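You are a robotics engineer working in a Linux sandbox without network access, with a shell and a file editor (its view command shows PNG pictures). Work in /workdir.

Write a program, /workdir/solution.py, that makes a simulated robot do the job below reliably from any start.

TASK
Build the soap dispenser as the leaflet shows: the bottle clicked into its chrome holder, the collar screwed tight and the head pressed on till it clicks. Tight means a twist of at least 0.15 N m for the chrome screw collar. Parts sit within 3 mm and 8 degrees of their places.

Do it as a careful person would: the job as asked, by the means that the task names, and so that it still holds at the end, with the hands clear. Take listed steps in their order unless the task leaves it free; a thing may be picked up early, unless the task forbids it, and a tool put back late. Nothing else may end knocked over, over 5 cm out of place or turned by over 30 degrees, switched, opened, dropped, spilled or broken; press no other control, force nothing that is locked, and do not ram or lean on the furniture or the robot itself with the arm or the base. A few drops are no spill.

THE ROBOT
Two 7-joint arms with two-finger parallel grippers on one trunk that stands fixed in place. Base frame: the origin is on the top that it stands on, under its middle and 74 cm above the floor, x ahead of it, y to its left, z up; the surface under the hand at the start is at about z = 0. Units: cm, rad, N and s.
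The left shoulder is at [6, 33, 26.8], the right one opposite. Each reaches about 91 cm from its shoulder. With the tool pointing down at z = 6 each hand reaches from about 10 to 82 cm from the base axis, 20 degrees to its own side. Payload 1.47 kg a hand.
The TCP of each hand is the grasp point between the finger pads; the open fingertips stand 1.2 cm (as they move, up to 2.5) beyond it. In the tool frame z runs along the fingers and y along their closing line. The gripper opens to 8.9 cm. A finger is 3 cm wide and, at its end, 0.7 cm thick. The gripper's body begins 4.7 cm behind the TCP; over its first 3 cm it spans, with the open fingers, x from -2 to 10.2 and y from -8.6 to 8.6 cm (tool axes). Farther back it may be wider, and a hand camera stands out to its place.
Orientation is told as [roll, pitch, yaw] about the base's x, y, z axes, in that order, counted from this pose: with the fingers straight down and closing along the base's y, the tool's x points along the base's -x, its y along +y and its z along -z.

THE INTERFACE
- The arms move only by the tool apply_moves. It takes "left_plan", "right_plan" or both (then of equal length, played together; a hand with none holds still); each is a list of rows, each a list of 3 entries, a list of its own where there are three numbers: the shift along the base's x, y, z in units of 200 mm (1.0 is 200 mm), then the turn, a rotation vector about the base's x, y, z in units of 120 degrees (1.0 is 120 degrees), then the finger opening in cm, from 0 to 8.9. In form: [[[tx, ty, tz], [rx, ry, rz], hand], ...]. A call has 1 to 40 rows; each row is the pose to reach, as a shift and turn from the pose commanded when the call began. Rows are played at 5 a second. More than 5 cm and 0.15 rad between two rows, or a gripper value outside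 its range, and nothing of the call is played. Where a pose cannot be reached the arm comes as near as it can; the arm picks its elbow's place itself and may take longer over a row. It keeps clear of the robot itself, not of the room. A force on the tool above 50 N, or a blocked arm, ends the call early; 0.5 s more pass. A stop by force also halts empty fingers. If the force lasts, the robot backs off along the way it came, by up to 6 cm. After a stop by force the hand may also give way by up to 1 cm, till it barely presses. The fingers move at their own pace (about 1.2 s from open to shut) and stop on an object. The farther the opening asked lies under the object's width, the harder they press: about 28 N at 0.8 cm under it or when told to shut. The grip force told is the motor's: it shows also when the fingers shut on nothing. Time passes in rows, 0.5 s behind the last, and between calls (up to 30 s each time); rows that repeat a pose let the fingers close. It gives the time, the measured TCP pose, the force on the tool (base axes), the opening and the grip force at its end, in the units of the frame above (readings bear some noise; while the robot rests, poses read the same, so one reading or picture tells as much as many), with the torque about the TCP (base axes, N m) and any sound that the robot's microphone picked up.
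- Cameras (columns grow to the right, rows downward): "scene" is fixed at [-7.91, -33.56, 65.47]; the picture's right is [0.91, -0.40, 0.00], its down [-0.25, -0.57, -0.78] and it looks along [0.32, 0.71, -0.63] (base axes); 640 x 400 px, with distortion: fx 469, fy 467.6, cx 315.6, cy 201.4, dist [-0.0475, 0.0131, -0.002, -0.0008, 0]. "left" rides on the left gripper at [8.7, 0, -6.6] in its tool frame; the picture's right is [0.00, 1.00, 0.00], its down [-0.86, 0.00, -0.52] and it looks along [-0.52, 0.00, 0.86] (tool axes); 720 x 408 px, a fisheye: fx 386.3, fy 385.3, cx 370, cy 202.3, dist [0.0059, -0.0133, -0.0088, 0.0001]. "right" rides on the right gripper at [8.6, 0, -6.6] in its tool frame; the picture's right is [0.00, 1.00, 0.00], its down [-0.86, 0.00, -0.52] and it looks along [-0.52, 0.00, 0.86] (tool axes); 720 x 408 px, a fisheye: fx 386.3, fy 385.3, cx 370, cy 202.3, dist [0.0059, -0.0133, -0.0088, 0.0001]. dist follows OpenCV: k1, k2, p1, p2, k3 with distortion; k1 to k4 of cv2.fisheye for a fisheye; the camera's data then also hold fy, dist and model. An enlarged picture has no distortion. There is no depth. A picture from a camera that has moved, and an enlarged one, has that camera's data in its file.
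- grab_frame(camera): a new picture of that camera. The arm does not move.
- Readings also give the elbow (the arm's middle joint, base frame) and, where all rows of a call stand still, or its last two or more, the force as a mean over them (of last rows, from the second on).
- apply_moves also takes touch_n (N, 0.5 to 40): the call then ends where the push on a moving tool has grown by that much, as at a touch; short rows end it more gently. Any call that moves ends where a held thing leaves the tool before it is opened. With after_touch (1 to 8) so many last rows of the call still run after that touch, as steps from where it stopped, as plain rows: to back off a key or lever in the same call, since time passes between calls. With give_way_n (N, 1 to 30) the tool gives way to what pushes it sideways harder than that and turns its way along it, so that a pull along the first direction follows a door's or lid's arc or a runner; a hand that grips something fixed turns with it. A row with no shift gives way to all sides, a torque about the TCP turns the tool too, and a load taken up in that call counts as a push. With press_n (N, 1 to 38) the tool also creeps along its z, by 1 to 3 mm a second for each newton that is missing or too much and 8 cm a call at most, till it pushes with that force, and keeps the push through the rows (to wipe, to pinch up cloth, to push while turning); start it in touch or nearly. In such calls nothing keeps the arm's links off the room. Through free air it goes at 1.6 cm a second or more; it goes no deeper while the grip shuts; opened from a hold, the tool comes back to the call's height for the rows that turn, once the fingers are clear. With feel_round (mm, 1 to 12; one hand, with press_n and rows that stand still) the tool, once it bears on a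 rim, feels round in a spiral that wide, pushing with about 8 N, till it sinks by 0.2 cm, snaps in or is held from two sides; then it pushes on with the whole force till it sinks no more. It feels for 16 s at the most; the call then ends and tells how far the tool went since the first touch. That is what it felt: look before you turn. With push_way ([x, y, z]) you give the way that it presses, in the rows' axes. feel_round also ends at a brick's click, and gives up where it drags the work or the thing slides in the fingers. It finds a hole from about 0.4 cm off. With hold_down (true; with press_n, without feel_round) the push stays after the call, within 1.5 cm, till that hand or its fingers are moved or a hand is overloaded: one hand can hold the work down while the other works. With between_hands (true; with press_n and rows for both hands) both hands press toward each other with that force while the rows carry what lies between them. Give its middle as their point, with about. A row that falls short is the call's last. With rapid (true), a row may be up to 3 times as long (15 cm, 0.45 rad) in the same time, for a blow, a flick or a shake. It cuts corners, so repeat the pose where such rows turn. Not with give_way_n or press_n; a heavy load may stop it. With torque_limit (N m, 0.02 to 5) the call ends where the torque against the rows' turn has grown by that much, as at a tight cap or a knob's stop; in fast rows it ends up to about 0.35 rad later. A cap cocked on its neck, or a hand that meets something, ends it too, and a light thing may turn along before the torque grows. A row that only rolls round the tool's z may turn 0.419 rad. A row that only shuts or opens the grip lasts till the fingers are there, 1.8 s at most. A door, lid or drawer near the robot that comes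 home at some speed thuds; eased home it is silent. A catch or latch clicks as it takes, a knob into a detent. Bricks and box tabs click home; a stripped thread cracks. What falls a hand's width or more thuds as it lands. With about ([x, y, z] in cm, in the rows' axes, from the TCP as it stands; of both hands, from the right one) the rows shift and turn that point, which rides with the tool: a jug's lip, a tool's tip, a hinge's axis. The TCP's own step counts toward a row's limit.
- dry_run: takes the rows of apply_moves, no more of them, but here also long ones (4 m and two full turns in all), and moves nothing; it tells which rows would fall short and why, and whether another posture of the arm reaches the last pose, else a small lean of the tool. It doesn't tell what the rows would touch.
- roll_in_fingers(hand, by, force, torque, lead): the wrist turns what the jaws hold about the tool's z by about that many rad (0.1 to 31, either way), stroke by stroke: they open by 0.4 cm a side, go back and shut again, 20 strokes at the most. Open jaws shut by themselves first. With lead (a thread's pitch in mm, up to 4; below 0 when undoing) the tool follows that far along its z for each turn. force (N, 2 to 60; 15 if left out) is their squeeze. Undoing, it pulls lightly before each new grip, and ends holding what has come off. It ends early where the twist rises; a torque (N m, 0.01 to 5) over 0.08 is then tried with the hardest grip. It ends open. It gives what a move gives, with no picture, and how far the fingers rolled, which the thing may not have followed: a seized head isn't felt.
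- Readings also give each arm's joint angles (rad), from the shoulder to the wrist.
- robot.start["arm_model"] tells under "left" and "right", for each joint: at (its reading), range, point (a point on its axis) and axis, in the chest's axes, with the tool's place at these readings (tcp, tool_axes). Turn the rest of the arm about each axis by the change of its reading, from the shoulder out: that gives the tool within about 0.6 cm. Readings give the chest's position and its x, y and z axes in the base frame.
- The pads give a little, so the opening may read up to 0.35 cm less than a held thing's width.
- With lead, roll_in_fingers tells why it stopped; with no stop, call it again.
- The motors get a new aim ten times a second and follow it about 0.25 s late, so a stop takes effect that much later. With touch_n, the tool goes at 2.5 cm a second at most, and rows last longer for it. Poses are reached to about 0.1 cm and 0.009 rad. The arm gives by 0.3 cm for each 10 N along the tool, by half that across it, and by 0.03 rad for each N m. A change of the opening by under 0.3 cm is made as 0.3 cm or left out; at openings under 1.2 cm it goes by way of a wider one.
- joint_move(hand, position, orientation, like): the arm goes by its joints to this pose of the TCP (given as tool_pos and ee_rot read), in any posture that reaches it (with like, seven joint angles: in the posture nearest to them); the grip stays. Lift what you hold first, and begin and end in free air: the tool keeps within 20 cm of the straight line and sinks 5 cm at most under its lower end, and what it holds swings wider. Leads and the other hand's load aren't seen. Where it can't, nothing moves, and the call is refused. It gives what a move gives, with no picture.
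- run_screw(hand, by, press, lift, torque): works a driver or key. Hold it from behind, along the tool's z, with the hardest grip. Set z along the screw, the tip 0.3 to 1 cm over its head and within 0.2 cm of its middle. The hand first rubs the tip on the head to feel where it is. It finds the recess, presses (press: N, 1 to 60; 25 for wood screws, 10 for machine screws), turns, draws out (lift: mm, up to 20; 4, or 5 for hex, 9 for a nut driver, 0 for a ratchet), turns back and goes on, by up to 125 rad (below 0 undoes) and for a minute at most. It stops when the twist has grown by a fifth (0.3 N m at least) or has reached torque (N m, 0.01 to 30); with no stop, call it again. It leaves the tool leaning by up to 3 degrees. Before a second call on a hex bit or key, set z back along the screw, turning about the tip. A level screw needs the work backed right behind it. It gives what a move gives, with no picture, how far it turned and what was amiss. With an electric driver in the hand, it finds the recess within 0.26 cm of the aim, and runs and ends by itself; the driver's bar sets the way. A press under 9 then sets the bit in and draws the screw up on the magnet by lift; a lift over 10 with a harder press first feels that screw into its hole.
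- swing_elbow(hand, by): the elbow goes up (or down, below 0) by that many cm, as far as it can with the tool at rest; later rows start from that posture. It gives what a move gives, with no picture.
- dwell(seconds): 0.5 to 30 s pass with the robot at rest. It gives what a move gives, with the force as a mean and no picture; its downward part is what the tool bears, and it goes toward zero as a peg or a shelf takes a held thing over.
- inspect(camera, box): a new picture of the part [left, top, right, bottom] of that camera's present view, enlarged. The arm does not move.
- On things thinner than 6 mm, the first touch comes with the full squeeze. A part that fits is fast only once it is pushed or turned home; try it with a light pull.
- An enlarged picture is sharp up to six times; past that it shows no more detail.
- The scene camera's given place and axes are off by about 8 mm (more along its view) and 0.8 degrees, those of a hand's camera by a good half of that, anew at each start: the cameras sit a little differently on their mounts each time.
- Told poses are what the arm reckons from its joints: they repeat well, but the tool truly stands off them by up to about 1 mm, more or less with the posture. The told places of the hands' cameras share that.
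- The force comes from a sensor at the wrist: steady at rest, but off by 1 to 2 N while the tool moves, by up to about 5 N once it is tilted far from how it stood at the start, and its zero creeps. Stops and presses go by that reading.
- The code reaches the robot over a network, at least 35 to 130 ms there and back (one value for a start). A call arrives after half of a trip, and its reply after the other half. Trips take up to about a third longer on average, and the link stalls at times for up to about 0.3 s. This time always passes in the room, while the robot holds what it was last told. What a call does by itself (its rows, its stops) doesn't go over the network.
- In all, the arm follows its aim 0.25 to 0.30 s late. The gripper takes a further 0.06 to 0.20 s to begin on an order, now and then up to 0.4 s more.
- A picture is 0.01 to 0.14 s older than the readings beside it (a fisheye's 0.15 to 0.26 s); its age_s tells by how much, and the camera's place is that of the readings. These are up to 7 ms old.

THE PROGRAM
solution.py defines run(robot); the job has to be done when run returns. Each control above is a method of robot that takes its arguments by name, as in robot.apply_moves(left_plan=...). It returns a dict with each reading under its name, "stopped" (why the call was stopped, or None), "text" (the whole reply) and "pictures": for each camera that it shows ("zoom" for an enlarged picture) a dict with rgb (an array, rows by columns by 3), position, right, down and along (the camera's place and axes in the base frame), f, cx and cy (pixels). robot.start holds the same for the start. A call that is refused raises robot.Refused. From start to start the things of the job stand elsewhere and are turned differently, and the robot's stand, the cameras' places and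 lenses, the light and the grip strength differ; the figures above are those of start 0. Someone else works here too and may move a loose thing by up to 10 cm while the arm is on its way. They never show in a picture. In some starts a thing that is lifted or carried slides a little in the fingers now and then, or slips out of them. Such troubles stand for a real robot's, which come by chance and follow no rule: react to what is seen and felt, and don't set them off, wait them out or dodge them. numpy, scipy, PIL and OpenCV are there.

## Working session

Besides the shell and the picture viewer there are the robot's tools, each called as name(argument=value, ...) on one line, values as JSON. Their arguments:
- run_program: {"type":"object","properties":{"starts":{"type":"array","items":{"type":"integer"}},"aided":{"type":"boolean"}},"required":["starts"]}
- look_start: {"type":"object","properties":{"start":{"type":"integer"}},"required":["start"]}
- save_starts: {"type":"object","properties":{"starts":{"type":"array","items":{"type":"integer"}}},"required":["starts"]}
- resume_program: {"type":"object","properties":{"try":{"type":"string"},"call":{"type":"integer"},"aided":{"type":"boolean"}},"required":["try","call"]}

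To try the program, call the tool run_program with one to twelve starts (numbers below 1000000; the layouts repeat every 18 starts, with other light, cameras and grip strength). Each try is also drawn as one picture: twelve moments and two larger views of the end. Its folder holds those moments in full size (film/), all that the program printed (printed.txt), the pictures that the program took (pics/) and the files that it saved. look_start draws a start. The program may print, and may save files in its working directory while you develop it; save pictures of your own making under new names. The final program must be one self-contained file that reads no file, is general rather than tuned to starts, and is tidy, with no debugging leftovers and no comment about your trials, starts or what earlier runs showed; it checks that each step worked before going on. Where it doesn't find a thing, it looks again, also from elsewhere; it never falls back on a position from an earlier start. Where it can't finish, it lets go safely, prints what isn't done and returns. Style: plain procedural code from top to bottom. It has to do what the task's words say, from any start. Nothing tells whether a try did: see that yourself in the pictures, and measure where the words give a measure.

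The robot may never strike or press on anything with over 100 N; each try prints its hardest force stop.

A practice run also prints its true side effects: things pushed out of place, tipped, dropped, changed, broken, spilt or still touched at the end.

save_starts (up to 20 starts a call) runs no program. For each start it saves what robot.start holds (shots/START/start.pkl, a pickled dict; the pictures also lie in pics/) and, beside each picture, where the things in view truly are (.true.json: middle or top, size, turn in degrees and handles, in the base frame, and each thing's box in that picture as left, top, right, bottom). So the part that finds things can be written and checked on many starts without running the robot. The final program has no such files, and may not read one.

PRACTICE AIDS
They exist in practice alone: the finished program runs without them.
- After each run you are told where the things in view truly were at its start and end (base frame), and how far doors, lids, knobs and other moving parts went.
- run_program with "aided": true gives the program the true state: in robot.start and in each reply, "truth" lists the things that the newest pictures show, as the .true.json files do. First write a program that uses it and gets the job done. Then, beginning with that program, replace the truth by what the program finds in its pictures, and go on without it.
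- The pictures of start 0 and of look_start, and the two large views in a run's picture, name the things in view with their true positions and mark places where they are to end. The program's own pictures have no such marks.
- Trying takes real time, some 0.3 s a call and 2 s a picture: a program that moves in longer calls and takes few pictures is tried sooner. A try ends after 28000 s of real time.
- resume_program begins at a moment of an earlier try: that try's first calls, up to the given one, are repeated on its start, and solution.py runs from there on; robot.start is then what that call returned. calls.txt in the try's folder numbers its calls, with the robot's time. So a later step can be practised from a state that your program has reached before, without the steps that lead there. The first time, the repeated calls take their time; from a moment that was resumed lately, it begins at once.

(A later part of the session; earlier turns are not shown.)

```bash
cd /workdir/dev/src && cat c_vision.py d_search.py
```

```text
# ---------------------------------------------------------------- edges in pictures

def prepared(raw, hand, tool, opening):
    """A picture with its gradients, the nearest edge to each pixel and a map of what blocks the view."""
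    smooth = cv2.GaussianBlur(np.float32(raw["rgb"]), (0, 0), 0.9)
    light = 8 * (cv2.GaussianBlur(smooth, (0, 0), 8) + 60)
    dx, dy = cv2.Sobel(smooth, -1, 1, 0) / light, cv2.Sobel(smooth, -1, 0, 1) / light
    grain = max(0.004, float(np.median(np.hypot(dx, dy).max(2))))
    edges = cv2.Canny(np.int16(30 * dx / grain), np.int16(30 * dy / grain), 100, 160, L2gradient=True)
    gap, nearest = distance_transform_edt(edges == 0, return_indices=True)
    edge = np.square(dx + 1j * dy).mean(2)[tuple(nearest)]
    return dict(rgb=raw["rgb"], f=raw["f"], centre=np.array([raw["cx"], raw["cy"]], np.float32) - 0.5,
                hand=hand, tool=tool, opening=opening, dx=dx, dy=dy, gap=np.float32(gap), slant=np.angle(edge),
                depth=np.full(gap.shape, np.inf, np.float32), weight=abs(edge) / (abs(edge) + 0.02 ** 2))


def to_camera(picture):
    return inverse(picture["tool"] @ mounts[picture["hand"]])


def pixels(picture, points):
    return points[..., :2] * (picture["f"] / np.maximum(points[..., 2:], 0.5)) + picture["centre"]


def cover(picture, faces, rim=1):
    """Enters faces, given in the camera's frame, into the picture's depth map."""
    faces, layer = faces[faces[..., 2].min(1) > 0.5], picture["depth"].copy()
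    for face in faces[np.argsort(-faces[..., 2].max(1))]:
        corners = np.int32(pixels(picture, face).round())
        cv2.fillConvexPoly(layer, corners, face[:, 2].max())
        cv2.polylines(layer, [corners], True, face[:, 2].max(), rim)
    picture["depth"] = np.minimum(layer, picture["depth"])


def cover_balls(picture, balls):
    """Enters balls (x, y, z, radius) into the picture's depth map."""
    points = put(to_camera(picture), balls[:, :3])
    layer = picture["depth"].copy()
    for point, radius in zip(points, balls[:, 3]):
        if point[2] > 2 * radius:
            spot = np.int32(pixels(picture, point)).tolist()
            cv2.circle(layer, spot, int(picture["f"] * radius * length(point) / point[2] ** 2), point[2] - radius, -1)
    picture["depth"] = np.minimum(layer, picture["depth"])


def cover_hand(picture):
    faces = solid([block(low, high) for low, high in hand_boxes(picture["opening"])[:5]], 2)["faces"]
    cover(picture, put(inverse(mounts[picture["hand"]]), np.vstack([faces, faces * [1, -1, 1]])), 9)
    return picture


def in_view(picture, points, sunk=0.0):
    """Rows and columns of points in the camera's frame, and whether the picture shows them."""
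    rows, columns = picture["depth"].shape
    spot = (pixels(picture, points) + 0.5).astype(np.int32)
    row, column = spot[..., 1].clip(2, rows - 3), spot[..., 0].clip(2, columns - 3)
    shown = (row == spot[..., 1]) & (column == spot[..., 0]) & (points[..., 2] > 1)
    return row, column, shown & (points[..., 2] < picture["depth"][row, column] + sunk)


def visible_edges(shape, eye):
    """Indices of the shape's outline and crease points that none of its faces hides from the eye."""
    rays = shape["points"] - eye
    one, other = (rays * shape["one"]).sum(1) < 0, (rays * shape["other"]).sum(1) < 0
    index = np.nonzero((one != other) | (shape["sharp"] & one))[0]
    offset = ((shape["faces"][:, 0] - eye) * shape["normals"]).sum(1)
    facing = offset < 0
    corners, rays = shape["faces"][facing] - eye, np.float32(rays[index])
    hidden = rays @ np.float32(shape["normals"][facing].T) < np.float32(offset[facing] - 0.01)
    for k in range(4):
        hidden &= rays @ np.float32(np.cross(corners[:, k - 1], corners[:, k]).T) <= 0
    return index[~hidden.any(1)]


def edge_offsets(picture, shape, pose, reach):
    """Seeks the picture's edges beside those of a shape, whose pose is in the camera's frame.

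    Gives the shape's points, their normals in the picture, and each edge's offset and weight.
    Normals and offsets are scaled so that the reach counts as one.
    """
    index = visible_edges(shape, inverse(pose)[:3, 3])
    index = index[in_view(picture, put(pose, shape["points"][index]))[2]]
    if len(index) < 8:
        return np.zeros((0, 3)), np.zeros((0, 2)), np.zeros(0), np.zeros(0)
    points = put(pose, shape["points"][index])
    spot = pixels(picture, points)
    along = unit(pixels(picture, points + 0.01 * shape["tangents"][index] @ pose[:3, :3].T) - spot)
    normal = np.c_[-along[:, 1], along[:, 0]]
    reach = max(2.0, picture["f"] * min(0.014, reach / points[:, 2].mean()))
    steps = np.arange(-int(reach) - 1, int(reach) + 2)
    lines = np.float32(spot[:, None] + steps[:, None] * normal[:, None])
    dx, dy = (cv2.remap(picture[key], lines, None, cv2.INTER_LINEAR) for key in ("dx", "dy"))
    nx, ny = normal.T[..., None, None]
    across, askew = length(dx * nx + dy * ny), length(dy * nx - dx * ny)[:, 1:-1]
    before, here, after = across[:, :-2], across[:, 1:-1], across[:, 2:]
    weight = ((here >= before) & (here > after) & (here > 2 * askew)) * here ** 2 / (here ** 2 + 0.012 ** 2)
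    best = np.arange(len(index)), (weight * here ** 0.3 * np.exp(-1.5 * (steps[1:-1] / reach) ** 2)).argmax(1)
    between = 0.5 * (before - after)[best] / ((before - 2 * here + after)[best] - 1e-9)
    return points, normal / reach, (steps[best[1] + 1] + between.clip(-0.5, 0.5)) / reach, weight[best]


def adjust(sightings, spread, reaches):
    """The change that best lays shapes on their edges; sightings(change) lists (picture, shape, pose)."""
    change, prior = np.zeros(len(spread)), 1 / (np.square(spread) + 1e-12)
    for reach in reaches:
        normal_matrix, pull = np.diag(prior), -prior * change
        varied = [sightings(change + 1e-4 * step) for step in np.eye(len(change))]
        for k, (picture, shape, pose) in enumerate(sightings(change)):
            points, normal, offset, weight = edge_offsets(picture, shape, pose, reach)
            moved = put(np.array([other[k][2] for other in varied]) @ inverse(pose), points)
            slope = ((pixels(picture, moved) - pixels(picture, points)) * normal).sum(2) / 1e-4
            weight = weight / (1 + (offset / 0.4) ** 2)
            normal_matrix += slope * weight @ slope.T
            pull += slope @ (weight * offset)
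        change = change + np.linalg.solve(normal_matrix, pull)
    return change


def agreement(name, pose, pictures):
    """The share of the thing's edges that the pictures show just where they belong."""
    found = []
    for picture in pictures:
        offset, weight = edge_offsets(picture, SHAPES[name], to_camera(picture) @ pose, 0.06)[2:]
        found.extend(weight * (abs(offset) < 0.55))
    return sum(found) / max(len(found), 20)


def fit(name, pose, pictures, spread, reach=0.2, axes=EYE):
    """Refines a thing's pose. Spread: how far it may shift along and turn about the given axes."""
    shape, local = SHAPES[name], inverse(axes) @ pose
    cameras = [to_camera(picture) @ axes for picture in pictures]

    def sightings(change):
        moved = nudged(local, change, shape["height"] / 2)
        return [(picture, shape, camera @ moved) for picture, camera in zip(pictures, cameras)]

    return axes @ nudged(local, adjust(sightings, spread, np.geomspace(reach, 0.04, 8)), shape["height"] / 2)


def sketches(shape, eyes):
    """For each eye, the indices of 96 of the shape's edge points that are visible from about there."""
    rays = eyes - shape["height"] / 2 * UP
    keys = np.c_[3 * unit(rays), np.log(length(rays))].round() @ [1, 8, 64, 512]
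    keys, first, which = np.unique(keys, return_index=True, return_inverse=True)
    for key, eye in zip(keys, eyes[first]):
        if key not in shape["sketches"]:
            index = visible_edges(shape, eye)
            index = index[spaced(unit(shape["points"][index] - eye) * length(eye), 0.2)]
            shape["sketches"][key] = np.resize(random.permutation(index), 96)
    return np.array([shape["sketches"][key] for key in keys])[which]


def matches(picture, shape, poses, slack, count=96):
    """For poses in the camera's frame: the share of the shape that lies along edges, and the share in view."""
    found, shown = np.zeros((2, len(poses)))
    middle = put(poses, shape["height"] / 2 * UP[None])[:, 0]
    framed = np.nonzero(abs(pixels(picture, middle) / picture["gap"].shape[::-1] - 0.5).max(1) < 0.75)[0]
    for start in range(0, len(framed), 2000):
        some = framed[start:start + 2000]
        pose = np.float32(poses[some])
        index = sketches(shape, inverse(pose)[:, :3, 3])[:, :count]
        points = put(pose, np.float32(shape["points"])[index])
        along = np.float32(shape["tangents"])[index] @ pose[:, :3, :3].swapaxes(1, 2)
        along = along * points[..., 2:] - points * along[..., 2:]
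        row, column, seen = in_view(picture, points)
        reach = np.maximum(np.float32(slack * picture["f"]) / points[..., 2], 1.5)
        alike = -np.cos(2 * np.arctan2(along[..., 1], along[..., 0]) - picture["slant"][row, column])
        alike *= picture["weight"][row, column]
        found[some] = (seen * alike * np.exp(-np.square(picture["gap"][row, column] / reach))).mean(1)
        shown[some] = seen.mean(1)
    return found, shown


def likeness(name, poses, pictures, slack, count=96):
    """How well the pictures show the thing at each pose, from 0 to about 1."""
    found, shown = np.stack([matches(p, SHAPES[name], to_camera(p) @ poses, slack, count) for p in pictures], 1)
    whole = np.minimum(1, 1.5 * shown.max(0)) if name != "leaflet" else 1
    return whole * found.sum(0) / (shown.sum(0) + 0.4)


def climb(rate, pose, spread, slack, height=0.0):
    """Tries poses round the best one so far, ever nearer and with ever less slack."""
    for scale in np.geomspace(1, 0.15, 6):
        changes = random.normal(size=(120, 6)) * spread * scale
        changes[0] = 0
        tries = nudged(pose, changes, height)
        pose = tries[rate(tries, slack * scale).argmax()]
    return pose


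def fit_mount(hand, pictures):
    """Finds how the camera sits on its hand from pictures of the fingers; tells how well they fit."""
    shapes = [finger_shape(picture["opening"]) for picture in pictures]

    def rate(tries, slack):
        return np.mean([matches(p, shape, inverse(tries), slack)[0] for p, shape in zip(pictures, shapes)], 0)

    def sightings(change):
        return [(p, shape, inverse(nudged(rough, change))) for p, shape in zip(pictures, shapes)]

    tries = shifted(CAMERA_MOUNT, random.normal(size=(4000, 3)) * 0.55)
    tries = tries[np.argsort(-rate(tries, 0.2))[:5]]
    tries = np.array([climb(rate, one, [0.15] * 3 + [0] * 3, 0.2) for one in tries])
    rough = tries[rate(tries, 0.05).argmax()]
    mounts[hand] = nudged(rough, adjust(sightings, [0.5] * 3 + [0.02] * 3, np.geomspace(0.12, 0.02, 10)))
    return rate(mounts[hand][None], 0.03)[0]


# ---------------------------------------------------------------- finding things

PARTS = ("bottle", "seal", "chamber", "ball", "spring", "piston", "collar", "head")
ROUND = ("seal", "chamber", "ball", "spring", "piston", "collar")
ON_BOARD = {"ball": frame([-7.0, -2.4, 1.9]), "piston": frame([-4.2, 2.2, 0.8])}

# thing -> the tilts, in degrees, at which it may come to rest; the plainest things first
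RESTS = {"holder": (0,), "leaflet": (0,), "board": (0,), "seal": (0, 180), "collar": (0, 90, 150),
         "chamber": (83, 66, 180), "head": (0, 180, 75, -75), "bottle": (90, 0), "piston": (94,),
         "spring": (0, 90), "ball": (0,)}
USUAL_SCORE = {"holder": 0.42, "leaflet": 0.48, "board": 0.46, "seal": 0.6, "collar": 0.44, "chamber": 0.5,
               "head": 0.44, "bottle": 0.26, "piston": 0.45, "spring": 0.38, "ball": 0.6}


def middle_of(name, pose):
    return put(pose, SHAPES[name]["height"] / 2 * UP[None])[..., 0, :]


def resting(name, degrees):
    """The thing's pose at that tilt on the table, with its middle over the origin."""
    pose = frame(axes=turn(degrees * DEGREE * Y))
    points = put(pose, SHAPES[name]["points"])
    return shifted(pose, -points.min(0) - np.ptp(points, axis=0) * [0.5, 0.5, 0])


def floor_under(spots):
    """The height of the table, the board or the holder's tray at these spots."""
    height = np.zeros(len(spots))
    for name, half, top in (("board", (9.5, 4.5), 0.8), ("holder", (3.7, 3.7), 0.55)):
        if name in places:
            height[(abs(put(inverse(places[name]), spots)[:, :2]) < half).all(1)] = top
    return height


def lies_free(name, pose):
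    """Whether the thing is too far from all others to lean or lie on them."""
    own = cKDTree(put(pose, SHAPES[name]["skin"])[:, :2])
    others = [put(places[other], SHAPES[other]["skin"]) for other in places if other not in (name, "stand")]
    return all(own.query(points[:, :2], distance_upper_bound=1)[0].min() > 0.3 for points in others)


def polished(name, pose, pictures, shift, angle):
    """A rough pose made exact, after its score. Height and tilt stay unless the pictures say otherwise."""
    def rate(tries, slack):
        return likeness(name, tries, pictures, slack)

    results = []
    for spread, doubt in (([shift, shift, 0, 0, 0, angle], 0), ([shift, shift, 0.5, 0.1, 0.1, angle], 0.03)):
        pose = fit(name, climb(rate, pose, spread, 1.2 * shift, SHAPES[name]["height"] / 2), pictures, spread)
        results.append((rate(pose[None], 0.08)[0] - doubt, pose))
        if name not in PARTS or lies_free(name, pose):
            break
    return max(results, key=lambda result: result[0])


def guesses(name, degrees, pictures, low, high):
    """Scores and poses of the thing at one tilt, from a search over its turns and an area of the table."""
    rest = resting(name, degrees)
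    size = length(put(rest, SHAPES[name]["points"])[:, :2]).max()
    step = 0.25 + 0.07 * size
    spots = np.mgrid[low[0]:high[0]:step, low[1]:high[1]:step, 0:1].reshape(3, -1).T
    spots[:, 2] = floor_under(spots)
    busy = np.full(len(spots), 100 * (name == "leaflet"))
    for picture in pictures:
        points = put(to_camera(picture), spots + 1.5 * UP)
        row, column, shown = in_view(picture, points)
        busy += shown * np.where(picture["gap"][row, column] * points[:, 2] < min(size, 4) * picture["f"], 1, -2)
    spots = spots[busy > 0]
    turns = np.arange(0, np.pi if name == "holder" else 2 * np.pi, 1.7 * step / size)
    if name in ROUND and degrees % 180 == 0:
        turns = turns[:1]
    if name == "leaflet":
        turns = turns[np.sin(turns) < -0.8]
    turned = yawed(turns) @ rest
    rough = np.array([likeness(name, shifted(one, spots), pictures, step, 24) for one in turned])
    which, where = np.unravel_index(np.argsort(-rough, axis=None)[:3000], rough.shape)
    poses = shifted(turned[which], spots[where])
    scores = likeness(name, poses, pictures, step)
    found = []
    while len(found) < 8 and scores.max(initial=0) > 0.1:
        best = scores.argmax()
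        found.append(polished(name, poses[best], pictures, step, step / size))
        alike = np.cos(turns[which] - turns[which[best]]) > 0.5
        scores[alike & (length(spots[where] - spots[where[best]]) < 0.8 + size / 4)] = 0
    return found


def cover_thing(pictures, name):
    """Marks what a known thing hides, and its edges as explained."""
    for picture in pictures:
        pose, shape = to_camera(picture) @ places[name], SHAPES[name]
        points = put(pose, shape["points"][visible_edges(shape, inverse(pose)[:3, 3])])
        for spot in pixels(picture, points[in_view(picture, points)[2]]):
            cv2.circle(picture["weight"], np.int32(spot).tolist(), 4 if name in PARTS else 5, 0.25, -1)
        nearness, rim = (0.3, 15) if name == "leaflet" else (1, 1)
        cover(picture, nearness * put(pose, shape["faces"]), rim)


def find_bags(pictures):
    """Balls that enclose the large, strongly coloured things other than the board."""
    spots = np.mgrid[-9:70:2, -85:85:2, 0:1].reshape(3, -1).T * 1.0
    votes = np.zeros(len(spots))
    for picture in pictures:
        shade = np.log(cv2.blur(np.float32(picture["rgb"]), (5, 5)) + 10)
        coloured = np.uint8(np.ptp(shade - np.median(shade[picture["gap"] > 20], axis=0), axis=2) > 0.55)
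        for operation, width in ((cv2.MORPH_OPEN, 15), (cv2.MORPH_CLOSE, 61), (cv2.MORPH_OPEN, 61)):
            coloured = cv2.morphologyEx(coloured, operation, np.ones((width, width), np.uint8))
        row, column, shown = in_view(picture, put(to_camera(picture), spots + 7 * UP))
        shown &= np.isinf(picture["depth"][row, column])
        votes += shown * (coloured[row, column] - 0.45)
    return np.array([(x, y, z, 2.8) for x, y, _ in spots[votes > 0] for z in (2, 6.5, 11)]).reshape(-1, 4)
```

```bash
cd /workdir/dev/src && cat e_arm.py f_scene.py
```

```text
# ---------------------------------------------------------------- readings and plain moves

def call(control, **arguments):
    reply = getattr(state["robot"], control)(**arguments)
    state.update(reply)
    state["sounds"] += re.findall("snap|pop", str(reply.get("heard")))
    return reply


def tool(hand):
    return frame(state[hand + "_tool_pos"], Rotation.from_euler("xyz", state[hand + "_ee_rot"]).as_matrix() @ FINGERS_DOWN)


def joints(hand):
    return np.array(state[hand + "_joint angles"])


def other_than(hand):
    return "left" if hand == "right" else "right"


def play(hand, shift, turning, count, rest=0, **options):
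    """Plays even rows to a shift and turn, and more rows at rest; tells why they ended early, if they did."""
    rows = [[(share * shift / 20).tolist(), (share * turning / (120 * DEGREE)).tolist(), float(openings[hand])]
            for share in np.minimum(1, np.arange(1, count + rest + 1) / count)]
    return call("apply_moves", **{hand + "_plan": rows}, **options)["stopped"]


def move(hand, pose, step=2.0, **options):
    """Moves the tool along a straight line."""
    now = tool(hand)
    shift, turning = (pose - now)[:3, 3], turn_vector(pose[:3, :3] @ now[:3, :3].T)
    return play(hand, shift, turning, min(36, 1 + int(max(length(shift) / step, length(turning) / 0.1))), **options)


def grip(hand, opening, **options):
    if opening != openings[hand]:
        openings[hand] = opening
        play(hand, STILL, STILL, 1, **options)


def look(hand, point=None, half=0.0, box=(166, 0, 574, 408)):
    """An enlarged picture: of the box, or of what lies within 'half' of the point."""
    if point is not None:
        lens, ray = state["lenses"][hand], put(inverse(tool(hand) @ mounts[hand]), point[None])[0]
        spot = [lens["cx"], lens["cy"]] + unit(ray[:2]) * lens["f"] * np.arctan2(length(ray[:2]), ray[2])
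        side = int(np.clip(2 * lens["f"] * half / length(ray), 130, 408))
        left, top = np.clip(spot - side / 2, 0, [720 - side, 408 - side]).astype(int).tolist()
        box = left, top, left + side, top + side
    raw = call("inspect", camera=hand, box=list(box))["pictures"]["zoom"]
    return prepared(raw, hand, tool(hand), state[hand + "_opening"])


# ---------------------------------------------------------------- the arms among the things

def chain(hand, angles):
    """For rows of joint angles: the tool's poses, and a point and the axis of each joint."""
    model = state["arm_model"][hand]
    pose = frame(np.tile(state["chest position"], (len(angles), 1)), np.transpose(state["chest axes"]))
    points, axes = [], []
    for point, axis, angle in zip(np.array(model["point"]), unit(np.array(model["axis"])), (angles - model["at"]).T):
        points.append(put(pose, point[None])[:, 0])
        axes.append(pose[:, :3, :3] @ axis)
        turned = turn(np.outer(angle, axis))
        pose = pose @ frame(point - turned @ point, turned)
    return pose @ frame(model["tcp"], np.transpose(model["tool_axes"])), np.stack(points, 1), np.stack(axes, 1)


def solve(hand, poses, angles):
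    """Joint angles for the tool poses, from the given ones on, and whether they reach them."""
    low, high = np.transpose(state["arm_model"][hand]["range"])
    freedom = np.tile([1, 1, 0.4, 1, 1, 1, 1], (len(angles), 1))
    for _ in range(30):
        reached, points, axes = chain(hand, angles)
        miss = np.c_[(poses - reached)[:, :3, 3] / 25, turn_vector((poses @ inverse(reached))[:, :3, :3])]
        slope = np.concatenate([np.cross(axes, reached[:, None, :3, 3] - points) / 25, axes], 2) * freedom[..., None]
        step = freedom * (slope @ np.linalg.solve(slope.swapaxes(1, 2) @ slope + 0.002 * np.eye(6), miss[..., None]))[..., 0]
        angles = np.clip(angles + step / np.maximum(1, 2 * abs(step).max(1))[:, None], low + 0.04, high - 0.04)
    return angles, length(miss) < 0.004


def postures(hand, poses):
    """The easiest joint angles for each tool pose, and their strain: infinite where it is out of reach."""
    wrists = put(poses, -25 * UP[None])[:, 0] - [6, 33 * SIDE[hand], 0]
    seeds = np.array([[0, 0, 0, 1.8, twist, 1.3, roll] for twist in (-0.7, 0.7) for roll in (-2, 0, 2)])
    seeds = seeds[:, None] + np.outer(-SIDE[hand] * np.arctan2(wrists[:, 1], wrists[:, 0]), np.eye(7)[0])
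    angles, reached = solve(hand, np.tile(poses, (len(seeds), 1, 1)), seeds.reshape(-1, 7))
    spare = abs(angles[..., None] - state["arm_model"][hand]["range"]).min(2)
    strain = np.square(angles) @ [0.05, 0.1, 0.3, 0, 0.05, 0, 0.01] + (0.4 - spare).clip(0).sum(1)
    strain = np.where(reached, strain + (0.4 - abs(np.sin(angles[:, 5]))).clip(0), np.inf).reshape(len(seeds), -1)
    return angles.reshape(seeds.shape)[strain.argmin(0), np.arange(len(poses))], strain.min(0)


def with_radius(points, radius):
    return np.concatenate([points, np.full(points.shape[:-1] + (1,), radius)], -1)


def arm_balls(hand, angles):
    """For rows of joint angles: the tool's poses, and balls that enclose the arm from wrist to shoulder."""
    poses, points, axes = chain(hand, angles)
    shoulder, upper, elbow, wrist = points[:, 1:5].swapaxes(0, 1)
    lower = wrist + axes[:, 4] * ((elbow - wrist) * axes[:, 4]).sum(1)[:, None]
    links = ((wrist, lower, 9, 6), (elbow, elbow, 1, 9), (upper, shoulder, 6, 7.5))
    return poses, np.concatenate([with_radius(np.linspace(a, b, n, axis=1), r) for a, b, n, r in links], 1)


def parking(hand):
    return frame([26, 45 * SIDE[hand], 45], turn((np.pi + 0.55 * SIDE[hand]) * UP) @ FINGERS_DOWN)


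def obstacles(hand, without=None):
    """Balls (x, y, z, radius) on the things and on the other arm, which is parked while this hand works."""
    balls = [state["bags"]]
    if hand:
        pose, arm = arm_balls(other_than(hand), state["parked"][other_than(hand)][None])
        balls += [arm[0], with_radius(put(pose[0], np.array([[0, 0, -1], [3, 0, -9], [0, 0, -21]])), 9)]
    for name, place in places.items():
        if name != without:
            balls.append(with_radius(put(place, SHAPES[name]["skin"]), {"leaflet": 1.5, "stand": 0.3}.get(name, 0.03)))
    return np.vstack(balls)


def hand_gaps(poses, opening, balls, floor=0.0):
    """The room round the fingers at each tool pose; the hand's body needs three times as much."""
    low, high = np.float32(hand_boxes(opening).swapaxes(0, 1))
    middle, half = (high + low) / 2, (high - low) / 2
    heights = np.minimum(put(poses, middle), put(poses, middle * [1, -1, 1]))[..., 2]
    gaps = heights - abs(poses[:, 2, :3]) @ half.T - floor
    centres, radii = np.float32(balls[:, :3].T), np.float32(balls[:, 3])
    for gap, back in zip(gaps, np.float32(inverse(poses))):
        if gap.min() > 0:
            points = back[:3, :3] @ centres + back[:3, 3:]
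            points[1] = abs(points[1])
            near = (abs(points - np.float32([[2.7], [0], [-13]])) - radii < np.float32([[13], [11], [18]])).all(0)
            outside = (abs(points[:, near] - middle[..., None]) - half[..., None]).clip(0)
            gap[:] = np.minimum(gap, (np.sqrt(np.square(outside).sum(1)) - radii[near]).min(1, initial=9))
    return np.minimum(gaps[:, :3].min(1), gaps[:, 3:].min(1) / 3)


def robot_gaps(hand, angles, opening, balls, load=None):
    """The room round the hand, the arm and the points of a load, for rows of joint angles."""
    poses, arms = arm_balls(hand, angles)
    body = np.concatenate([arms[:, :13], with_radius(put(poses, np.array([[2, 0, -7], [0, 0, -22]])), 9)], 1)
    gaps = np.minimum(hand_gaps(poses, opening, np.vstack([balls, [6, 33 * SIDE[hand], 27, 8.5]])),
                      (np.minimum(body[..., :2] - state["room"][0], state["room"][1] - body[..., :2]).min(2)
                       - body[..., 3]).min(1) / 3)
    tall = balls[(balls[:, 2] > 7) & (length(balls[:, :2] - [6, 33 * SIDE[hand]]) > 7)]
    for k, arm in enumerate(arms[:, :13]):
        gaps[k] = min(gaps[k], (cdist(arm[:, :3], tall[:, :3]) - arm[:, 3:] - tall[:, 3]).min() / 3,
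                      (arm[:, 2] - arm[:, 3] - 7).min() / 3)
        if load is not None:
            points = put(poses[k], load)
            gaps[k] = min(gaps[k], points[:, 2].min(), (cdist(points, balls[:, :3]) - balls[:, 3]).min())
    return gaps


def lifted(hand, angles):
    """Joint angles that hold the tool higher up and well in front of the shoulder."""
    pose, base = chain(hand, angles[None])[0][0], np.array([6, 33 * SIDE[hand], 0])
    out = (pose[:3, 3] - base) * [1, 1, 0]
    spots = [np.minimum(base + unit(out) * max(length(out), 27) + z * UP, [far, 99, 99])
             for z, far in ((18, 99), (30, 40), (42, 32))]
    found, reached = solve(hand, frame(spots, pose[:3, :3]), np.tile(angles, (3, 1)))
    return list(found[reached])


def leg_cost(hand, start, end, balls, load):
    """The cost of a move by the joints: long, swerving and narrow ways cost more, blocked ones infinitely."""
    path = np.linspace(start, end, 6 + int(10 * abs(end - start).max()))
    spots = chain(hand, path)[0][:, :3, 3]
    swerve = length(spots - np.linspace(spots[0], spots[-1], len(path))).max()
    if swerve > 17 or spots[:, 2].min() < min(spots[0, 2], spots[-1, 2]) - 4:
        return np.inf
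    gaps = robot_gaps(hand, path, state[hand + "_opening"], balls, load)
    if gaps.min() < min(0.6, 0.8 * gaps[0] - 0.1, 1.1 * gaps[0] - 0.1, max(0.8 * gaps[-1], 0.05)):
        return np.inf
    return 1 + length(end - start) + 0.5 * length(np.diff(spots, axis=0)) @ (2 - gaps[1:]).clip(0)


def travel(hand, pose, posture):
    """Takes the tool to a pose in free air, by the cheapest clear way over some lifted postures."""
    load = None
    if held:
        points = SHAPES[held["name"]]["skin"]
        load = put(held["pose"], points[spaced(points, 1.2)])
    balls, start = obstacles(hand), joints(hand)
    above = lifted(hand, start) + lifted(hand, posture)
    stops = [start, posture, *above, *lifted(hand, (start + posture) / 2)[1:], np.array([0, -0.3, 0, 1.9, 0, 1.5, 0])]
    costs = np.full((len(stops), len(stops)), np.inf)
    known = np.eye(len(stops), dtype=bool)
    costs[~known] = (1 + cdist(stops, stops))[~known]
    here = 0
    while here != 1:
        total, onward = dijkstra(costs.T, indices=1, return_predecessors=True)
        if np.isinf(total[here]):
            raise RuntimeError(f"the {hand} arm has no clear way")
        route = [here]
        while route[-1] != 1:
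            route.append(onward[route[-1]])
        unchecked = [leg for leg in zip(route, route[1:]) if not known[leg]]
        for a, b in unchecked:
            known[a, b], costs[a, b] = True, leg_cost(hand, stops[a], stops[b], balls, load)
        if unchecked:
            continue
        aim = pose if route[1] == 1 else chain(hand, stops[route[1]][None])[0][0]
        try:
            reply = call("joint_move", hand=hand, position=aim[:3, 3].tolist(), like=stops[route[1]].tolist(),
                         orientation=Rotation.from_matrix(aim[:3, :3] @ FINGERS_DOWN).as_euler("xyz").tolist())
        except state["robot"].Refused:
            costs[here, route[1]] = np.inf
            continue
        if reply["stopped"]:
            raise RuntimeError(reply["stopped"])
        here = route[1]


def in_reach(hand, pose, by_rows=False):
    """Whether the robot itself holds that the tool can get there."""
    now = tool(hand)
    row = [((pose - now)[:3, 3] / 20).tolist(), (turn_vector(pose[:3, :3] @ now[:3, :3].T) / (120 * DEGREE)).tolist()]
    text = state["robot"].dry_run(**{hand + "_plan": [row + [float(openings[hand])]]})["text"]
    return "every row is in reach" in text or (not by_rows and "another posture of the arm reaches" in text)


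def go_to_any(hand, poses, costs=0.0):
    """Travels to the handiest of the tool poses and gives its index."""
    angles, strain = postures(hand, poses)
    costs = costs + strain + 0.04 * length(angles - joints(hand))
    balls = obstacles(hand)
    for k in np.argsort(costs)[:np.isfinite(costs).sum()]:
        if robot_gaps(hand, angles[k:k + 1], state[hand + "_opening"], balls)[0] > 0.4:
            try:
                travel(hand, poses[k], angles[k])
                return k
            except RuntimeError as error:
                if "no clear way" not in str(error):
                    raise
    raise RuntimeError(f"the {hand} arm cannot get there")


def park(hand):
    """Raises the hand out of the other one's way."""
    if length((parking(hand) - tool(hand))[:3, 3]) > 1:
        travel(hand, parking(hand), state["parked"][hand])


def view_from(hand, point, distance, leans=(0,)):
    """Brings the camera to where it looks at the point, leaning by one of these angles from straight down."""
    park(other_than(hand))
    leaning = frame(axes=turn(np.outer(np.pi + np.array(leans), X))) @ frame(-distance * UP)
    cameras = frame(point) @ yawed(np.arange(12) * np.pi / 6)[None] @ leaning[:, None]
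    go_to_any(hand, cameras.reshape(-1, 4, 4) @ inverse(mounts[hand]), np.repeat(np.arange(len(leans)), 12))


# ---------------------------------------------------------------- the survey

def nearest_hand(point):
    return "left" if point[1] > 0 else "right"


def calibrate(hand):
    """Finds the hand's camera mount, and gives the pictures of the fingers that it rests on."""
    pictures = []
    for opening, box in ((1.8, (250, 168, 490, 408)), (4.5, (250, 168, 490, 408)), (8.9, (166, 0, 574, 408))):
        grip(hand, opening)
        pictures.append(look(hand, box=box))
    if fit_mount(hand, pictures) < 0.2:
        mounts[hand] = CAMERA_MOUNT
        raise RuntimeError(f"the {hand} camera does not show the fingers")
    return pictures


def best_guess(name, pictures, low, high):
    """The score and pose of the likeliest sighting in an area, or None. Refuted sightings are left out."""
    best = 0.0, None
    for degrees in RESTS[name]:
        for score, pose in guesses(name, degrees, pictures, low, high):
            doubts = sum(length(middle_of(name, pose) - spot) < 1.5 for other, spot in refuted if other == name)
            best = max(best, (score * 0.6 ** doubts, pose), key=lambda guess: guess[0])
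        if best[0] > 0.85 * USUAL_SCORE[name]:
            break
    return best


def true_up(pictures, finger_pictures, things):
    """Corrects both camera mounts so that all pictures agree on the things."""
    fingers = [(picture, finger_shape(picture["opening"])) for picture in finger_pictures]

    def moved(change):
        return {name: nudged(pose, step) for (name, pose), step in zip({**mounts, **things}.items(), change.reshape(-1, 6))}

    def sightings(change):
        poses = moved(change)
        return ([(p, shape, inverse(poses[p["hand"]])) for p, shape in fingers]
                + [(p, SHAPES[name], inverse(p["tool"] @ poses[p["hand"]]) @ poses[name]) for p in pictures for name in things])

    spread = [0.1, 0.1, 0.1, 0.01, 0.01, 0.01] * 2 + [1, 1, 0, 0, 0, 0.03] * len(things)
    poses = moved(adjust(sightings, spread, np.geomspace(0.8, 0.02, 24)))
    mounts.update({hand: poses[hand] for hand in SIDE})


def work_area(ahead=27):
    """Opposite corners of the part of the table round the holder."""
    x, y = places["holder"][:2, 3]
    return (1, y - 46), (x + ahead, y + 46)


def read_survey(pictures, finger_pictures):
    """Enters into 'places' all that the pictures show of the things not yet built in."""
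    for name in set(places) - {"stand", "holder", "leaflet", *built}:
        del places[name]
    if finger_pictures:
        things = {name: best_guess(name, pictures, (8, -60), (55, 60)) for name in ("holder", "seal", "collar")}
        true_up(pictures, finger_pictures, {name: pose for name, (score, pose) in things.items() if score > 0.25})
    for name in places:
        cover_thing(pictures, name)
    for name in RESTS:
        if name in places:
            continue
        if name == "holder":
            score, pose = best_guess(name, pictures, (8, -45), (50, 45))
        elif name in ON_BOARD and name not in taken and "board" in places:
            score, pose = 1, places["board"] @ ON_BOARD[name]
        else:
            score, pose = best_guess(name, pictures, *work_area(45 if name == "leaflet" else 30))
        if score > 0.45 * USUAL_SCORE[name]:
            places[name] = pose
            cover_thing(pictures, name)
        elif name in ("holder", "leaflet"):
            raise RuntimeError(f"the {name} is not in sight")
        if name == "board":
            state["bags"] = find_bags(pictures)
            for picture in pictures:
                cover_balls(picture, state["bags"])
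    x, y = places["holder"][:2, 3]
    state["room"] = np.array([[-50, y - 86], [x + 42, y + 95]])


def survey():
    """Looks over the whole table with both hands, each time from somewhat other places."""
    pictures, finger_pictures = [], []
    first = "holder" not in places
    for hand, side in SIDE.items():
        for x, y in ((27, 46), (33, 26), (27, 7)):
            grip(hand, 8.9)
            view_from(hand, np.array([x, y * side, 0]) + (not first) * random.uniform(-4, 4, 3) * [1, 1, 0], 52, (0, 0.2))
            pictures.append(look(hand))
        if first:
            finger_pictures += calibrate(hand)
    for picture in pictures:
        cover_hand(picture)
    read_survey(pictures, finger_pictures)
```

```bash
cd /workdir/dev/src && cat g_plan.py; cat ../lab.py; cat /tmp/p1.py; cat /tmp/both.sh
```

```text
# ---------------------------------------------------------------- choosing a grasp

# part -> low and high end of the band to grip, its width there, and the opening that holds it
GRIPS = {"bottle": (0.5, 8.5, 5.8, 5.0), "seal": (0.6, 0.9, 3.8, 3.5), "chamber": (6.4, 10.6, 2.22, 1.4),
         "ball": (0.5, 0.6, 1.1, 0.6), "spring": (0.1, 2.5, 1.58, 1.2), "piston": (1.8, 5.75, 1.0, 0.2),
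         "collar": (0.0, 2.35, 4.55, 3.7), "head": (2.52, 2.66, 3.12, 2.3)}


def equal_poses(name, pose):
    """All poses in which the part looks as it does in this one, in steps of 15 degrees."""
    if name in ROUND:
        axis = UP if name == "ball" else pose[:3, 2] * (-1 if name == "spring" and pose[2, 2] < 0 else 1)
        level = unit(np.cross(axis, X) if abs(axis[2]) > 0.99 else np.cross(UP, axis))
        pose = frame(middle_of(name, pose) - axis * SHAPES[name]["height"] / 2, np.c_[np.cross(level, axis), level, axis])
    poses = pose @ yawed(np.arange(0, 360, {"head": 360, "bottle": 90}.get(name, 15)) * DEGREE)
    if name == "spring" and tilt(pose) > 1:
        poses = np.concatenate([poses, poses @ frame(2.6 * UP, FINGERS_DOWN)])
    return poses


def holds(name, pitch):
    """Poses of the part between the pads, its top pitched toward the camera, and how firm each is."""
    low, high, width, _ = GRIPS[name]
    axes, tip = turn(-pitch * Y) @ FINGERS_DOWN, fingertip(width)
    spots = np.mgrid[-4:4.1:0.25, 0:1, tip - 3:tip + 3.5:0.1].reshape(3, -1).T
    poses = frame(spots - axes[:, 2] * (low + high) / 2, axes)
    x, _, z = put(poses, np.outer(np.linspace(low, high, 40), UP)).T
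    inset = np.minimum(1.46 - abs(x), 1.87 - abs(z - tip + 2))
    covered = (inset > 0.08).mean(0) * (high - low) / min(high - low, 2.6)
    firm = covered.clip(0, 1) * (inset.max(0) / 0.3).clip(0, 1)
    firm = firm * (firm > 0.5) * (0.75 + 0.25 * inset.max(0).clip(0, 1) - 0.05 * abs(x[inset.argmax(0), range(len(spots))]))
    order = np.argsort(-firm)[:np.count_nonzero(firm)]
    return poses[order], firm[order]


def lean(poses):
    """How far the fingers point away from straight down."""
    return np.pi - tilt(poses)


def grasps(name, goals, balls):
    """Rows (merit, tool pose, part in the tool frame) of the grasps that leave room here and at a goal."""
    width, own = GRIPS[name][2], with_radius(SHAPES[name]["skin"], 0)
    starts, found = equal_poses(name, places[name]), []
    round_start, round_goals = (balls[cdist(balls[:, :3], ends[:, :3, 3]).min(1) < 25] for ends in (starts, goals))
    for pitch in np.arange(-90, 91, 10) * DEGREE:
        poses, firm = holds(name, pitch)
        some = np.unique(np.geomspace(1, len(poses), 100).astype(int) - 1)
        for spin in yawed(np.arange(0, 360, 15 if name == "head" else 360) * DEGREE):
            tools = inverse(poses[some] @ spin)
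            here, there = (ends[(lean(ends @ tools[0]) < 1.3) & (abs((ends @ tools[0])[:, 2, 1]) < 0.55)]
                           for ends in (starts, goals))
            if not len(here) or not len(there):
                continue
            wider = own[abs(put(spin, own[:, :3])[:, 1]) > width / 2 + 0.05]
            room = np.min([hand_gaps(tools, width, wider, -99), 2 * hand_gaps(tools, width + 1, own, -99),
                           np.max([hand_gaps(goal @ tools, width + 1.2, round_goals) for goal in there[::12]], 0)], 0)
            merit = firm[some] + room.clip(0, 0.35) - 0.4 * lean(there @ tools[0]).min() ** 2
            tools, merit = tools[room > 0.15], merit[room > 0.15]
            for start in here if len(tools) else ():
                over_table = np.argsort(-merit - 1.5 * hand_gaps(start @ tools, width, own[:0]).clip(-1, 0.35))[:30:3]
                gaps = hand_gaps(start @ tools[over_table], width + 1.0, round_start)
                worth = merit[over_table] + 1.5 * gaps.clip(0, 0.35) + 0.1 * gaps.clip(0, 1.5) - 9 * (gaps < 0.08)
                best = tools[over_table[worth.argmax()]]
                found.append((worth.max() - 0.4 * lean(start @ best) ** 2, start @ best, inverse(best)))
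    return sorted((row for row in found if row[0] > -3), key=lambda row: -row[0])[:400]


def way_out(hand, name, pose, posture, grasp, balls):
    """A clear straight shift away from a grasp, and the posture at its end; or None."""
    points = SHAPES[name]["skin"]
    back, axis = -pose[:3, 2], (pose @ grasp)[:3, 2]
    out = unit((pose[:3, 3] - [6, 33 * SIDE[hand], 0]) * [1, 1, 0])
    near = balls[length(balls[:, :3] - pose[:3, 3]) < 20]
    for way in unit(np.array([UP, UP + back, back, UP + 0.5 * out, UP + X, axis + 0.15 * UP, axis, 0.15 * UP - axis])):
        path = shifted(pose, np.outer([0, 0.4, 0.8, 1.3, 2, 3, 4, 5, 6, 7, 8], way))
        angles, reached = solve(hand, path, np.tile(posture, (len(path), 1)))
        if way[2] < 0.1 or not reached.all() or robot_gaps(hand, angles, GRIPS[name][2] + 1.0, balls).min() < 0.06:
            continue
        gaps = [(cdist(moved, near[:, :3]) - near[:, 3]).min(initial=9) for moved in put(path @ grasp, points)]
        if min(gaps[2:]) > 0.2 or (np.diff(np.minimum(gaps[1:], 0.4)).min() > -0.03 and gaps[-1] > 0.4):
            return 8 * way, angles[-1]
    return None


def landing(hand, name, grasp, goals, balls):
    """The handiest of the goals for a part that is held so: its cost, the tool's pose there and the posture above."""
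    poses = goals @ inverse(grasp)
    above, strain = postures(hand, shifted(poses, HOVER[name] * UP))
    below, reached = solve(hand, poses, above)
    strain = np.where(reached, strain + 0.02 * length(above - joints(hand)), np.inf)
    best = np.inf, None, None
    for k in np.argsort(strain):
        if strain[k] < best[0]:
            gap = robot_gaps(hand, np.linspace(below[k], above[k], 3), GRIPS[name][2] + 1.2, balls)
            cost = strain[k] + (0.4 - gap[0]).clip(0) + 0.4 * (2 - gap[2]).clip(0)
            if gap.min() > 0.08 and cost < best[0] and in_reach(hand, poses[k]):
                best = cost, poses[k], above[k]
    return best


def plan_grasp(name, goals):
    """The best grasp by which either hand can bring the part to one of the goals."""
    balls = {hand: obstacles(hand, name) for hand in SIDE}
    fixed = obstacles(None, name)
    rows = grasps(name, goals, fixed)
    options = []
    for hand in SIDE if rows else ():
        angles, strain = postures(hand, np.array([row[1] for row in rows]))
        strain += 0.03 * length(angles - joints(hand)) + 0.3 * (hand != nearest_hand(goals[0, :3, 3]))
        options += [(row[0] - 0.25 * s, hand, a, *row[1:]) for row, a, s in zip(rows, angles, strain) if s < np.inf]
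    plans = []
    for merit, hand, posture, pose, grasp in sorted(options, key=lambda option: -option[0]):
        if robot_gaps(hand, posture[None], GRIPS[name][2] + 1.0, balls[hand])[0] < 0.06:
            continue
        out = way_out(hand, name, pose, posture, grasp, balls[hand])
        if out and in_reach(hand, pose) and in_reach(hand, shifted(pose, out[0])):
            cost = landing(hand, name, grasp, goals, balls[hand])[0]
            if cost < np.inf:
                plans.append(dict(merit=merit - 0.25 * cost, hand=hand, pose=pose, grasp=grasp, way=out[0], posture=out[1]))
        if len(plans) == 3:
            break
    if not plans:
        raise RuntimeError(f"no grasp reaches the {name}")
    return max(plans, key=lambda plan: plan["merit"])


# part -> height of its lowest point when it is let go, when it is home, and how far over the first it hovers
LET_GO = {"bottle": 0.6, "seal": 11.8, "chamber": 6.0, "ball": 12.7, "spring": 11.8, "piston": 10.6,
          "collar": 11.0, "head": 17.2}
HOME = {"bottle": 0.52, "seal": 11.32, "chamber": 1.53, "ball": 8.15, "spring": 8.5, "piston": 10.6,
        "collar": 10.3, "head": 16.27}
HOVER = {"bottle": 7, "seal": 5, "chamber": 9, "ball": 4, "spring": 5, "piston": 6, "collar": 10, "head": 4}


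def in_dispenser(height):
    """The pose of a part at that height over the holder, the head's nozzle toward the robot."""
    holder = places["holder"]
    return shifted(holder, height * UP) @ yawed(0 if holder[0, 1] > 0 else np.pi)


import glob,pickle,time,sys,os,json
for f in sorted(glob.glob('/workdir/dev/src/*.py')): exec(compile(open(f).read(),f,'exec'))
np.set_printoptions(precision=3,suppress=True,linewidth=200)
M0=frame([8.65,0,-6.62],turn([-0.4252,-0.4252,1.5277]))
def topic(s):
    h=s['hand'];st=s['state']
    p=prepared(s,h,frame(st[h+'_tool_pos'],Rotation.from_euler('xyz',st[h+'_ee_rot']).as_matrix()@FINGERS_DOWN),st[h+'_opening']);p['tag']=s['tag'];return p
def draw(pic,items,size=400,crop=True,pad=.6):
    U=[]
    for shape,T in items:
        P=edge_offsets(pic,shape,to_camera(pic)@T,.1)[0];U.append(pixels(pic,P))
    uv=np.vstack(U)
    c,r=((uv.max(0)+uv.min(0))/2,(uv.max(0)-uv.min(0)).max()*pad) if crop and len(uv) else (np.array([360,360]),360)
    k=size/2/r
    im=cv2.warpAffine(pic['rgb'][:,:,::-1],np.array([[k,0,size/2-k*c[0]],[0,k,size/2-k*c[1]]]),(size,size),flags=cv2.INTER_CUBIC)
    for p in (uv-c)*k+size/2: cv2.circle(im,tuple(np.round(p*16).astype(int)),8,(0,0,255),-1,cv2.LINE_AA,4)
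    return im
def tile(ims,cols,out='/workdir/pics/m.png'):
    ims=list(ims)+[np.zeros_like(ims[0])]*(-len(ims)%cols)
    cv2.imwrite(out,np.vstack([np.hstack(ims[i:i+cols]) for i in range(0,len(ims),cols)]))
def layout(n):
    d=glob.glob(f'/workdir/runs/02[89]_start{n}')[0];S=pickle.load(open(d+'/shots.pkl','rb'));T={}
    for s in S:
        for t in s['state']['truth']: T[t['name'].split()[-1]+('L' if 'bag' in t['name'] and t['centre'][1]>0 else '')]=t
    return S,T,pickle.load(open(d+'/start.pkl','rb'))
def fingercal(pics):
    h=pics[0]['hand'];sh=[finger_shape(p['opening']) for p in pics]
    f=lambda x:[(p,s,inverse(nudged(M0,x))) for p,s in zip(pics,sh)]
    x=adjust(f,[.5]*3+[.01]*3,[1.2,1.2,.9,.9,.6,.6,.4,.4,.3,.2,.2,.1,.1,.05,.05,.03,.03]);mounts[h]=nudged(M0,x)
    q=[]
    for p,s,T in f(x):
        o,w=edge_offsets(p,s,T,.06)[2:];q.append(np.mean(w*(abs(o)<.55)))
    return x,np.array(q)
def truecal(P,T):
    h=P[0]['hand'];F=[P[1]]+P[-2:];fit_mount(h,F);m=mounts[h];items=[]
    for nm in ('seal','collar'):
        T0=frame([*T[nm]['centre'][:2],0])
        for p in P[:3]:
            p=dict(p,depth=p['depth'].copy());cover_hand(p)
            if matches(p,SHAPES[nm],to_camera(p)@T0[None],.2)[1][0]>.95:
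                T1=climb(lambda a,b:likeness(nm,a,[p],b),T0,[.3,.3,0,0,0,0],.5)
                T1=fit(nm,T1,[p],[1,1,0,0,0,0]);c=to_camera(p);a,b=(c@T1)[:3,3],(c@T0)[:3,3];items.append(np.cross(unit(a),unit(b)))
    if not items: return 0
    w=m[:3,:3]@(np.mean(items,0)*[1,1,0])*1.25
    piv=frame([1,0,1.5]);m=piv@frame(axes=turn(w))@inverse(piv)@m
    mounts[h]=m
    return len(items)
def load(n,cal='true'):
    S,T,st=layout(n)
    for t in st['truth']:
        if 'leaflet' in t['name']: T['leaflet']=t
    P=[topic(s) for s in S if s['tag']=='survey']
    if cal=='true': mounts.update(pickle.load(open('/workdir/dev/mounts.pkl','rb'))[n])
    else:
        for h in SIDE:
            Q=[s for s in S if s['hand']==h and s['tag']!='wide'];fit_mount(h,[topic(s) for s in [Q[1]]+Q[-2:]])
    for p in P: cover_hand(p)
    return P,T,st
def err(nm,pose,T):
    if nm not in T: return pose[:2,3].round(1)
    sh=SHAPES[nm]['points'];c=put(pose,((sh.max(0)+sh.min(0))/2)[None])[0]
    return round(float(length(c-T[nm]['centre'])),2)
def scene(n,upto=None):
    st=pickle.load(open(glob.glob(f'/workdir/runs/02[89]_start{n}')[0]+'/start.pkl','rb'));state.update(st)
    pl,state['bags'],state['room']=pickle.load(open(f'/workdir/dev/pl/{n}.pkl','rb'));places.clear();places.update(pl)
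    state['parked']={h:postures(h,parking(h)[None])[0][0] for h in SIDE}
    for h in SIDE: state[h+'_joint angles']=state['parked'][h]
    for nm in PARTS[:PARTS.index(upto)] if upto else (): places[nm]=in_dispenser(HOME[nm])
exec(open('/workdir/dev/lab.py').read())
in_reach=lambda *a,**k:True
for n in map(int,sys.argv[1:]):
    st=pickle.load(open(glob.glob(f'/workdir/runs/02[89]_start{n}')[0]+'/start.pkl','rb'));state.update(st)
    pl,state['bags'],state['room']=pickle.load(open(f'/workdir/dev/pl/{n}.pkl','rb'));places.clear();places.update(pl)
    state['parked']={h:postures(h,parking(h)[None])[0][0] for h in SIDE}
    for h in SIDE: state[h+'_joint angles']=state['parked'][h]
    out=[];t=time.time()
    for nm in PARTS:
        try:
            p=plan_grasp(nm,equal_poses(nm,in_dispenser(LET_GO[nm])));g=p['grasp']
            gap=hand_gaps(p['pose'][None],GRIPS[nm][2]+1,obstacles(None,nm))[0]
            out.append(f"{nm[:2]} {p['hand'][0]} {np.degrees(np.arctan2(g[0,2],-g[2,2])):.0f}° m{p['merit']:.1f} g{gap:.1f}"+('' if p['way'][2]>7.99 else f" w{p['way'].round()}"))
        except RuntimeError as e: out.append(f'{nm} FAIL')
        places[nm]=in_dispenser(HOME[nm])
    print(n,'|'.join(out),round(time.time()-t),flush=True)
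export OMP_NUM_THREADS=1 OPENBLAS_NUM_THREADS=1
python $1 0 1 2 3 4 5 6 7 8 > /tmp/o1 2>&1 & python $1 9 10 11 12 13 14 15 16 17 > /tmp/o2 2>&1; wait; tail -qn ${2:-12} /tmp/o1 /tmp/o2
```

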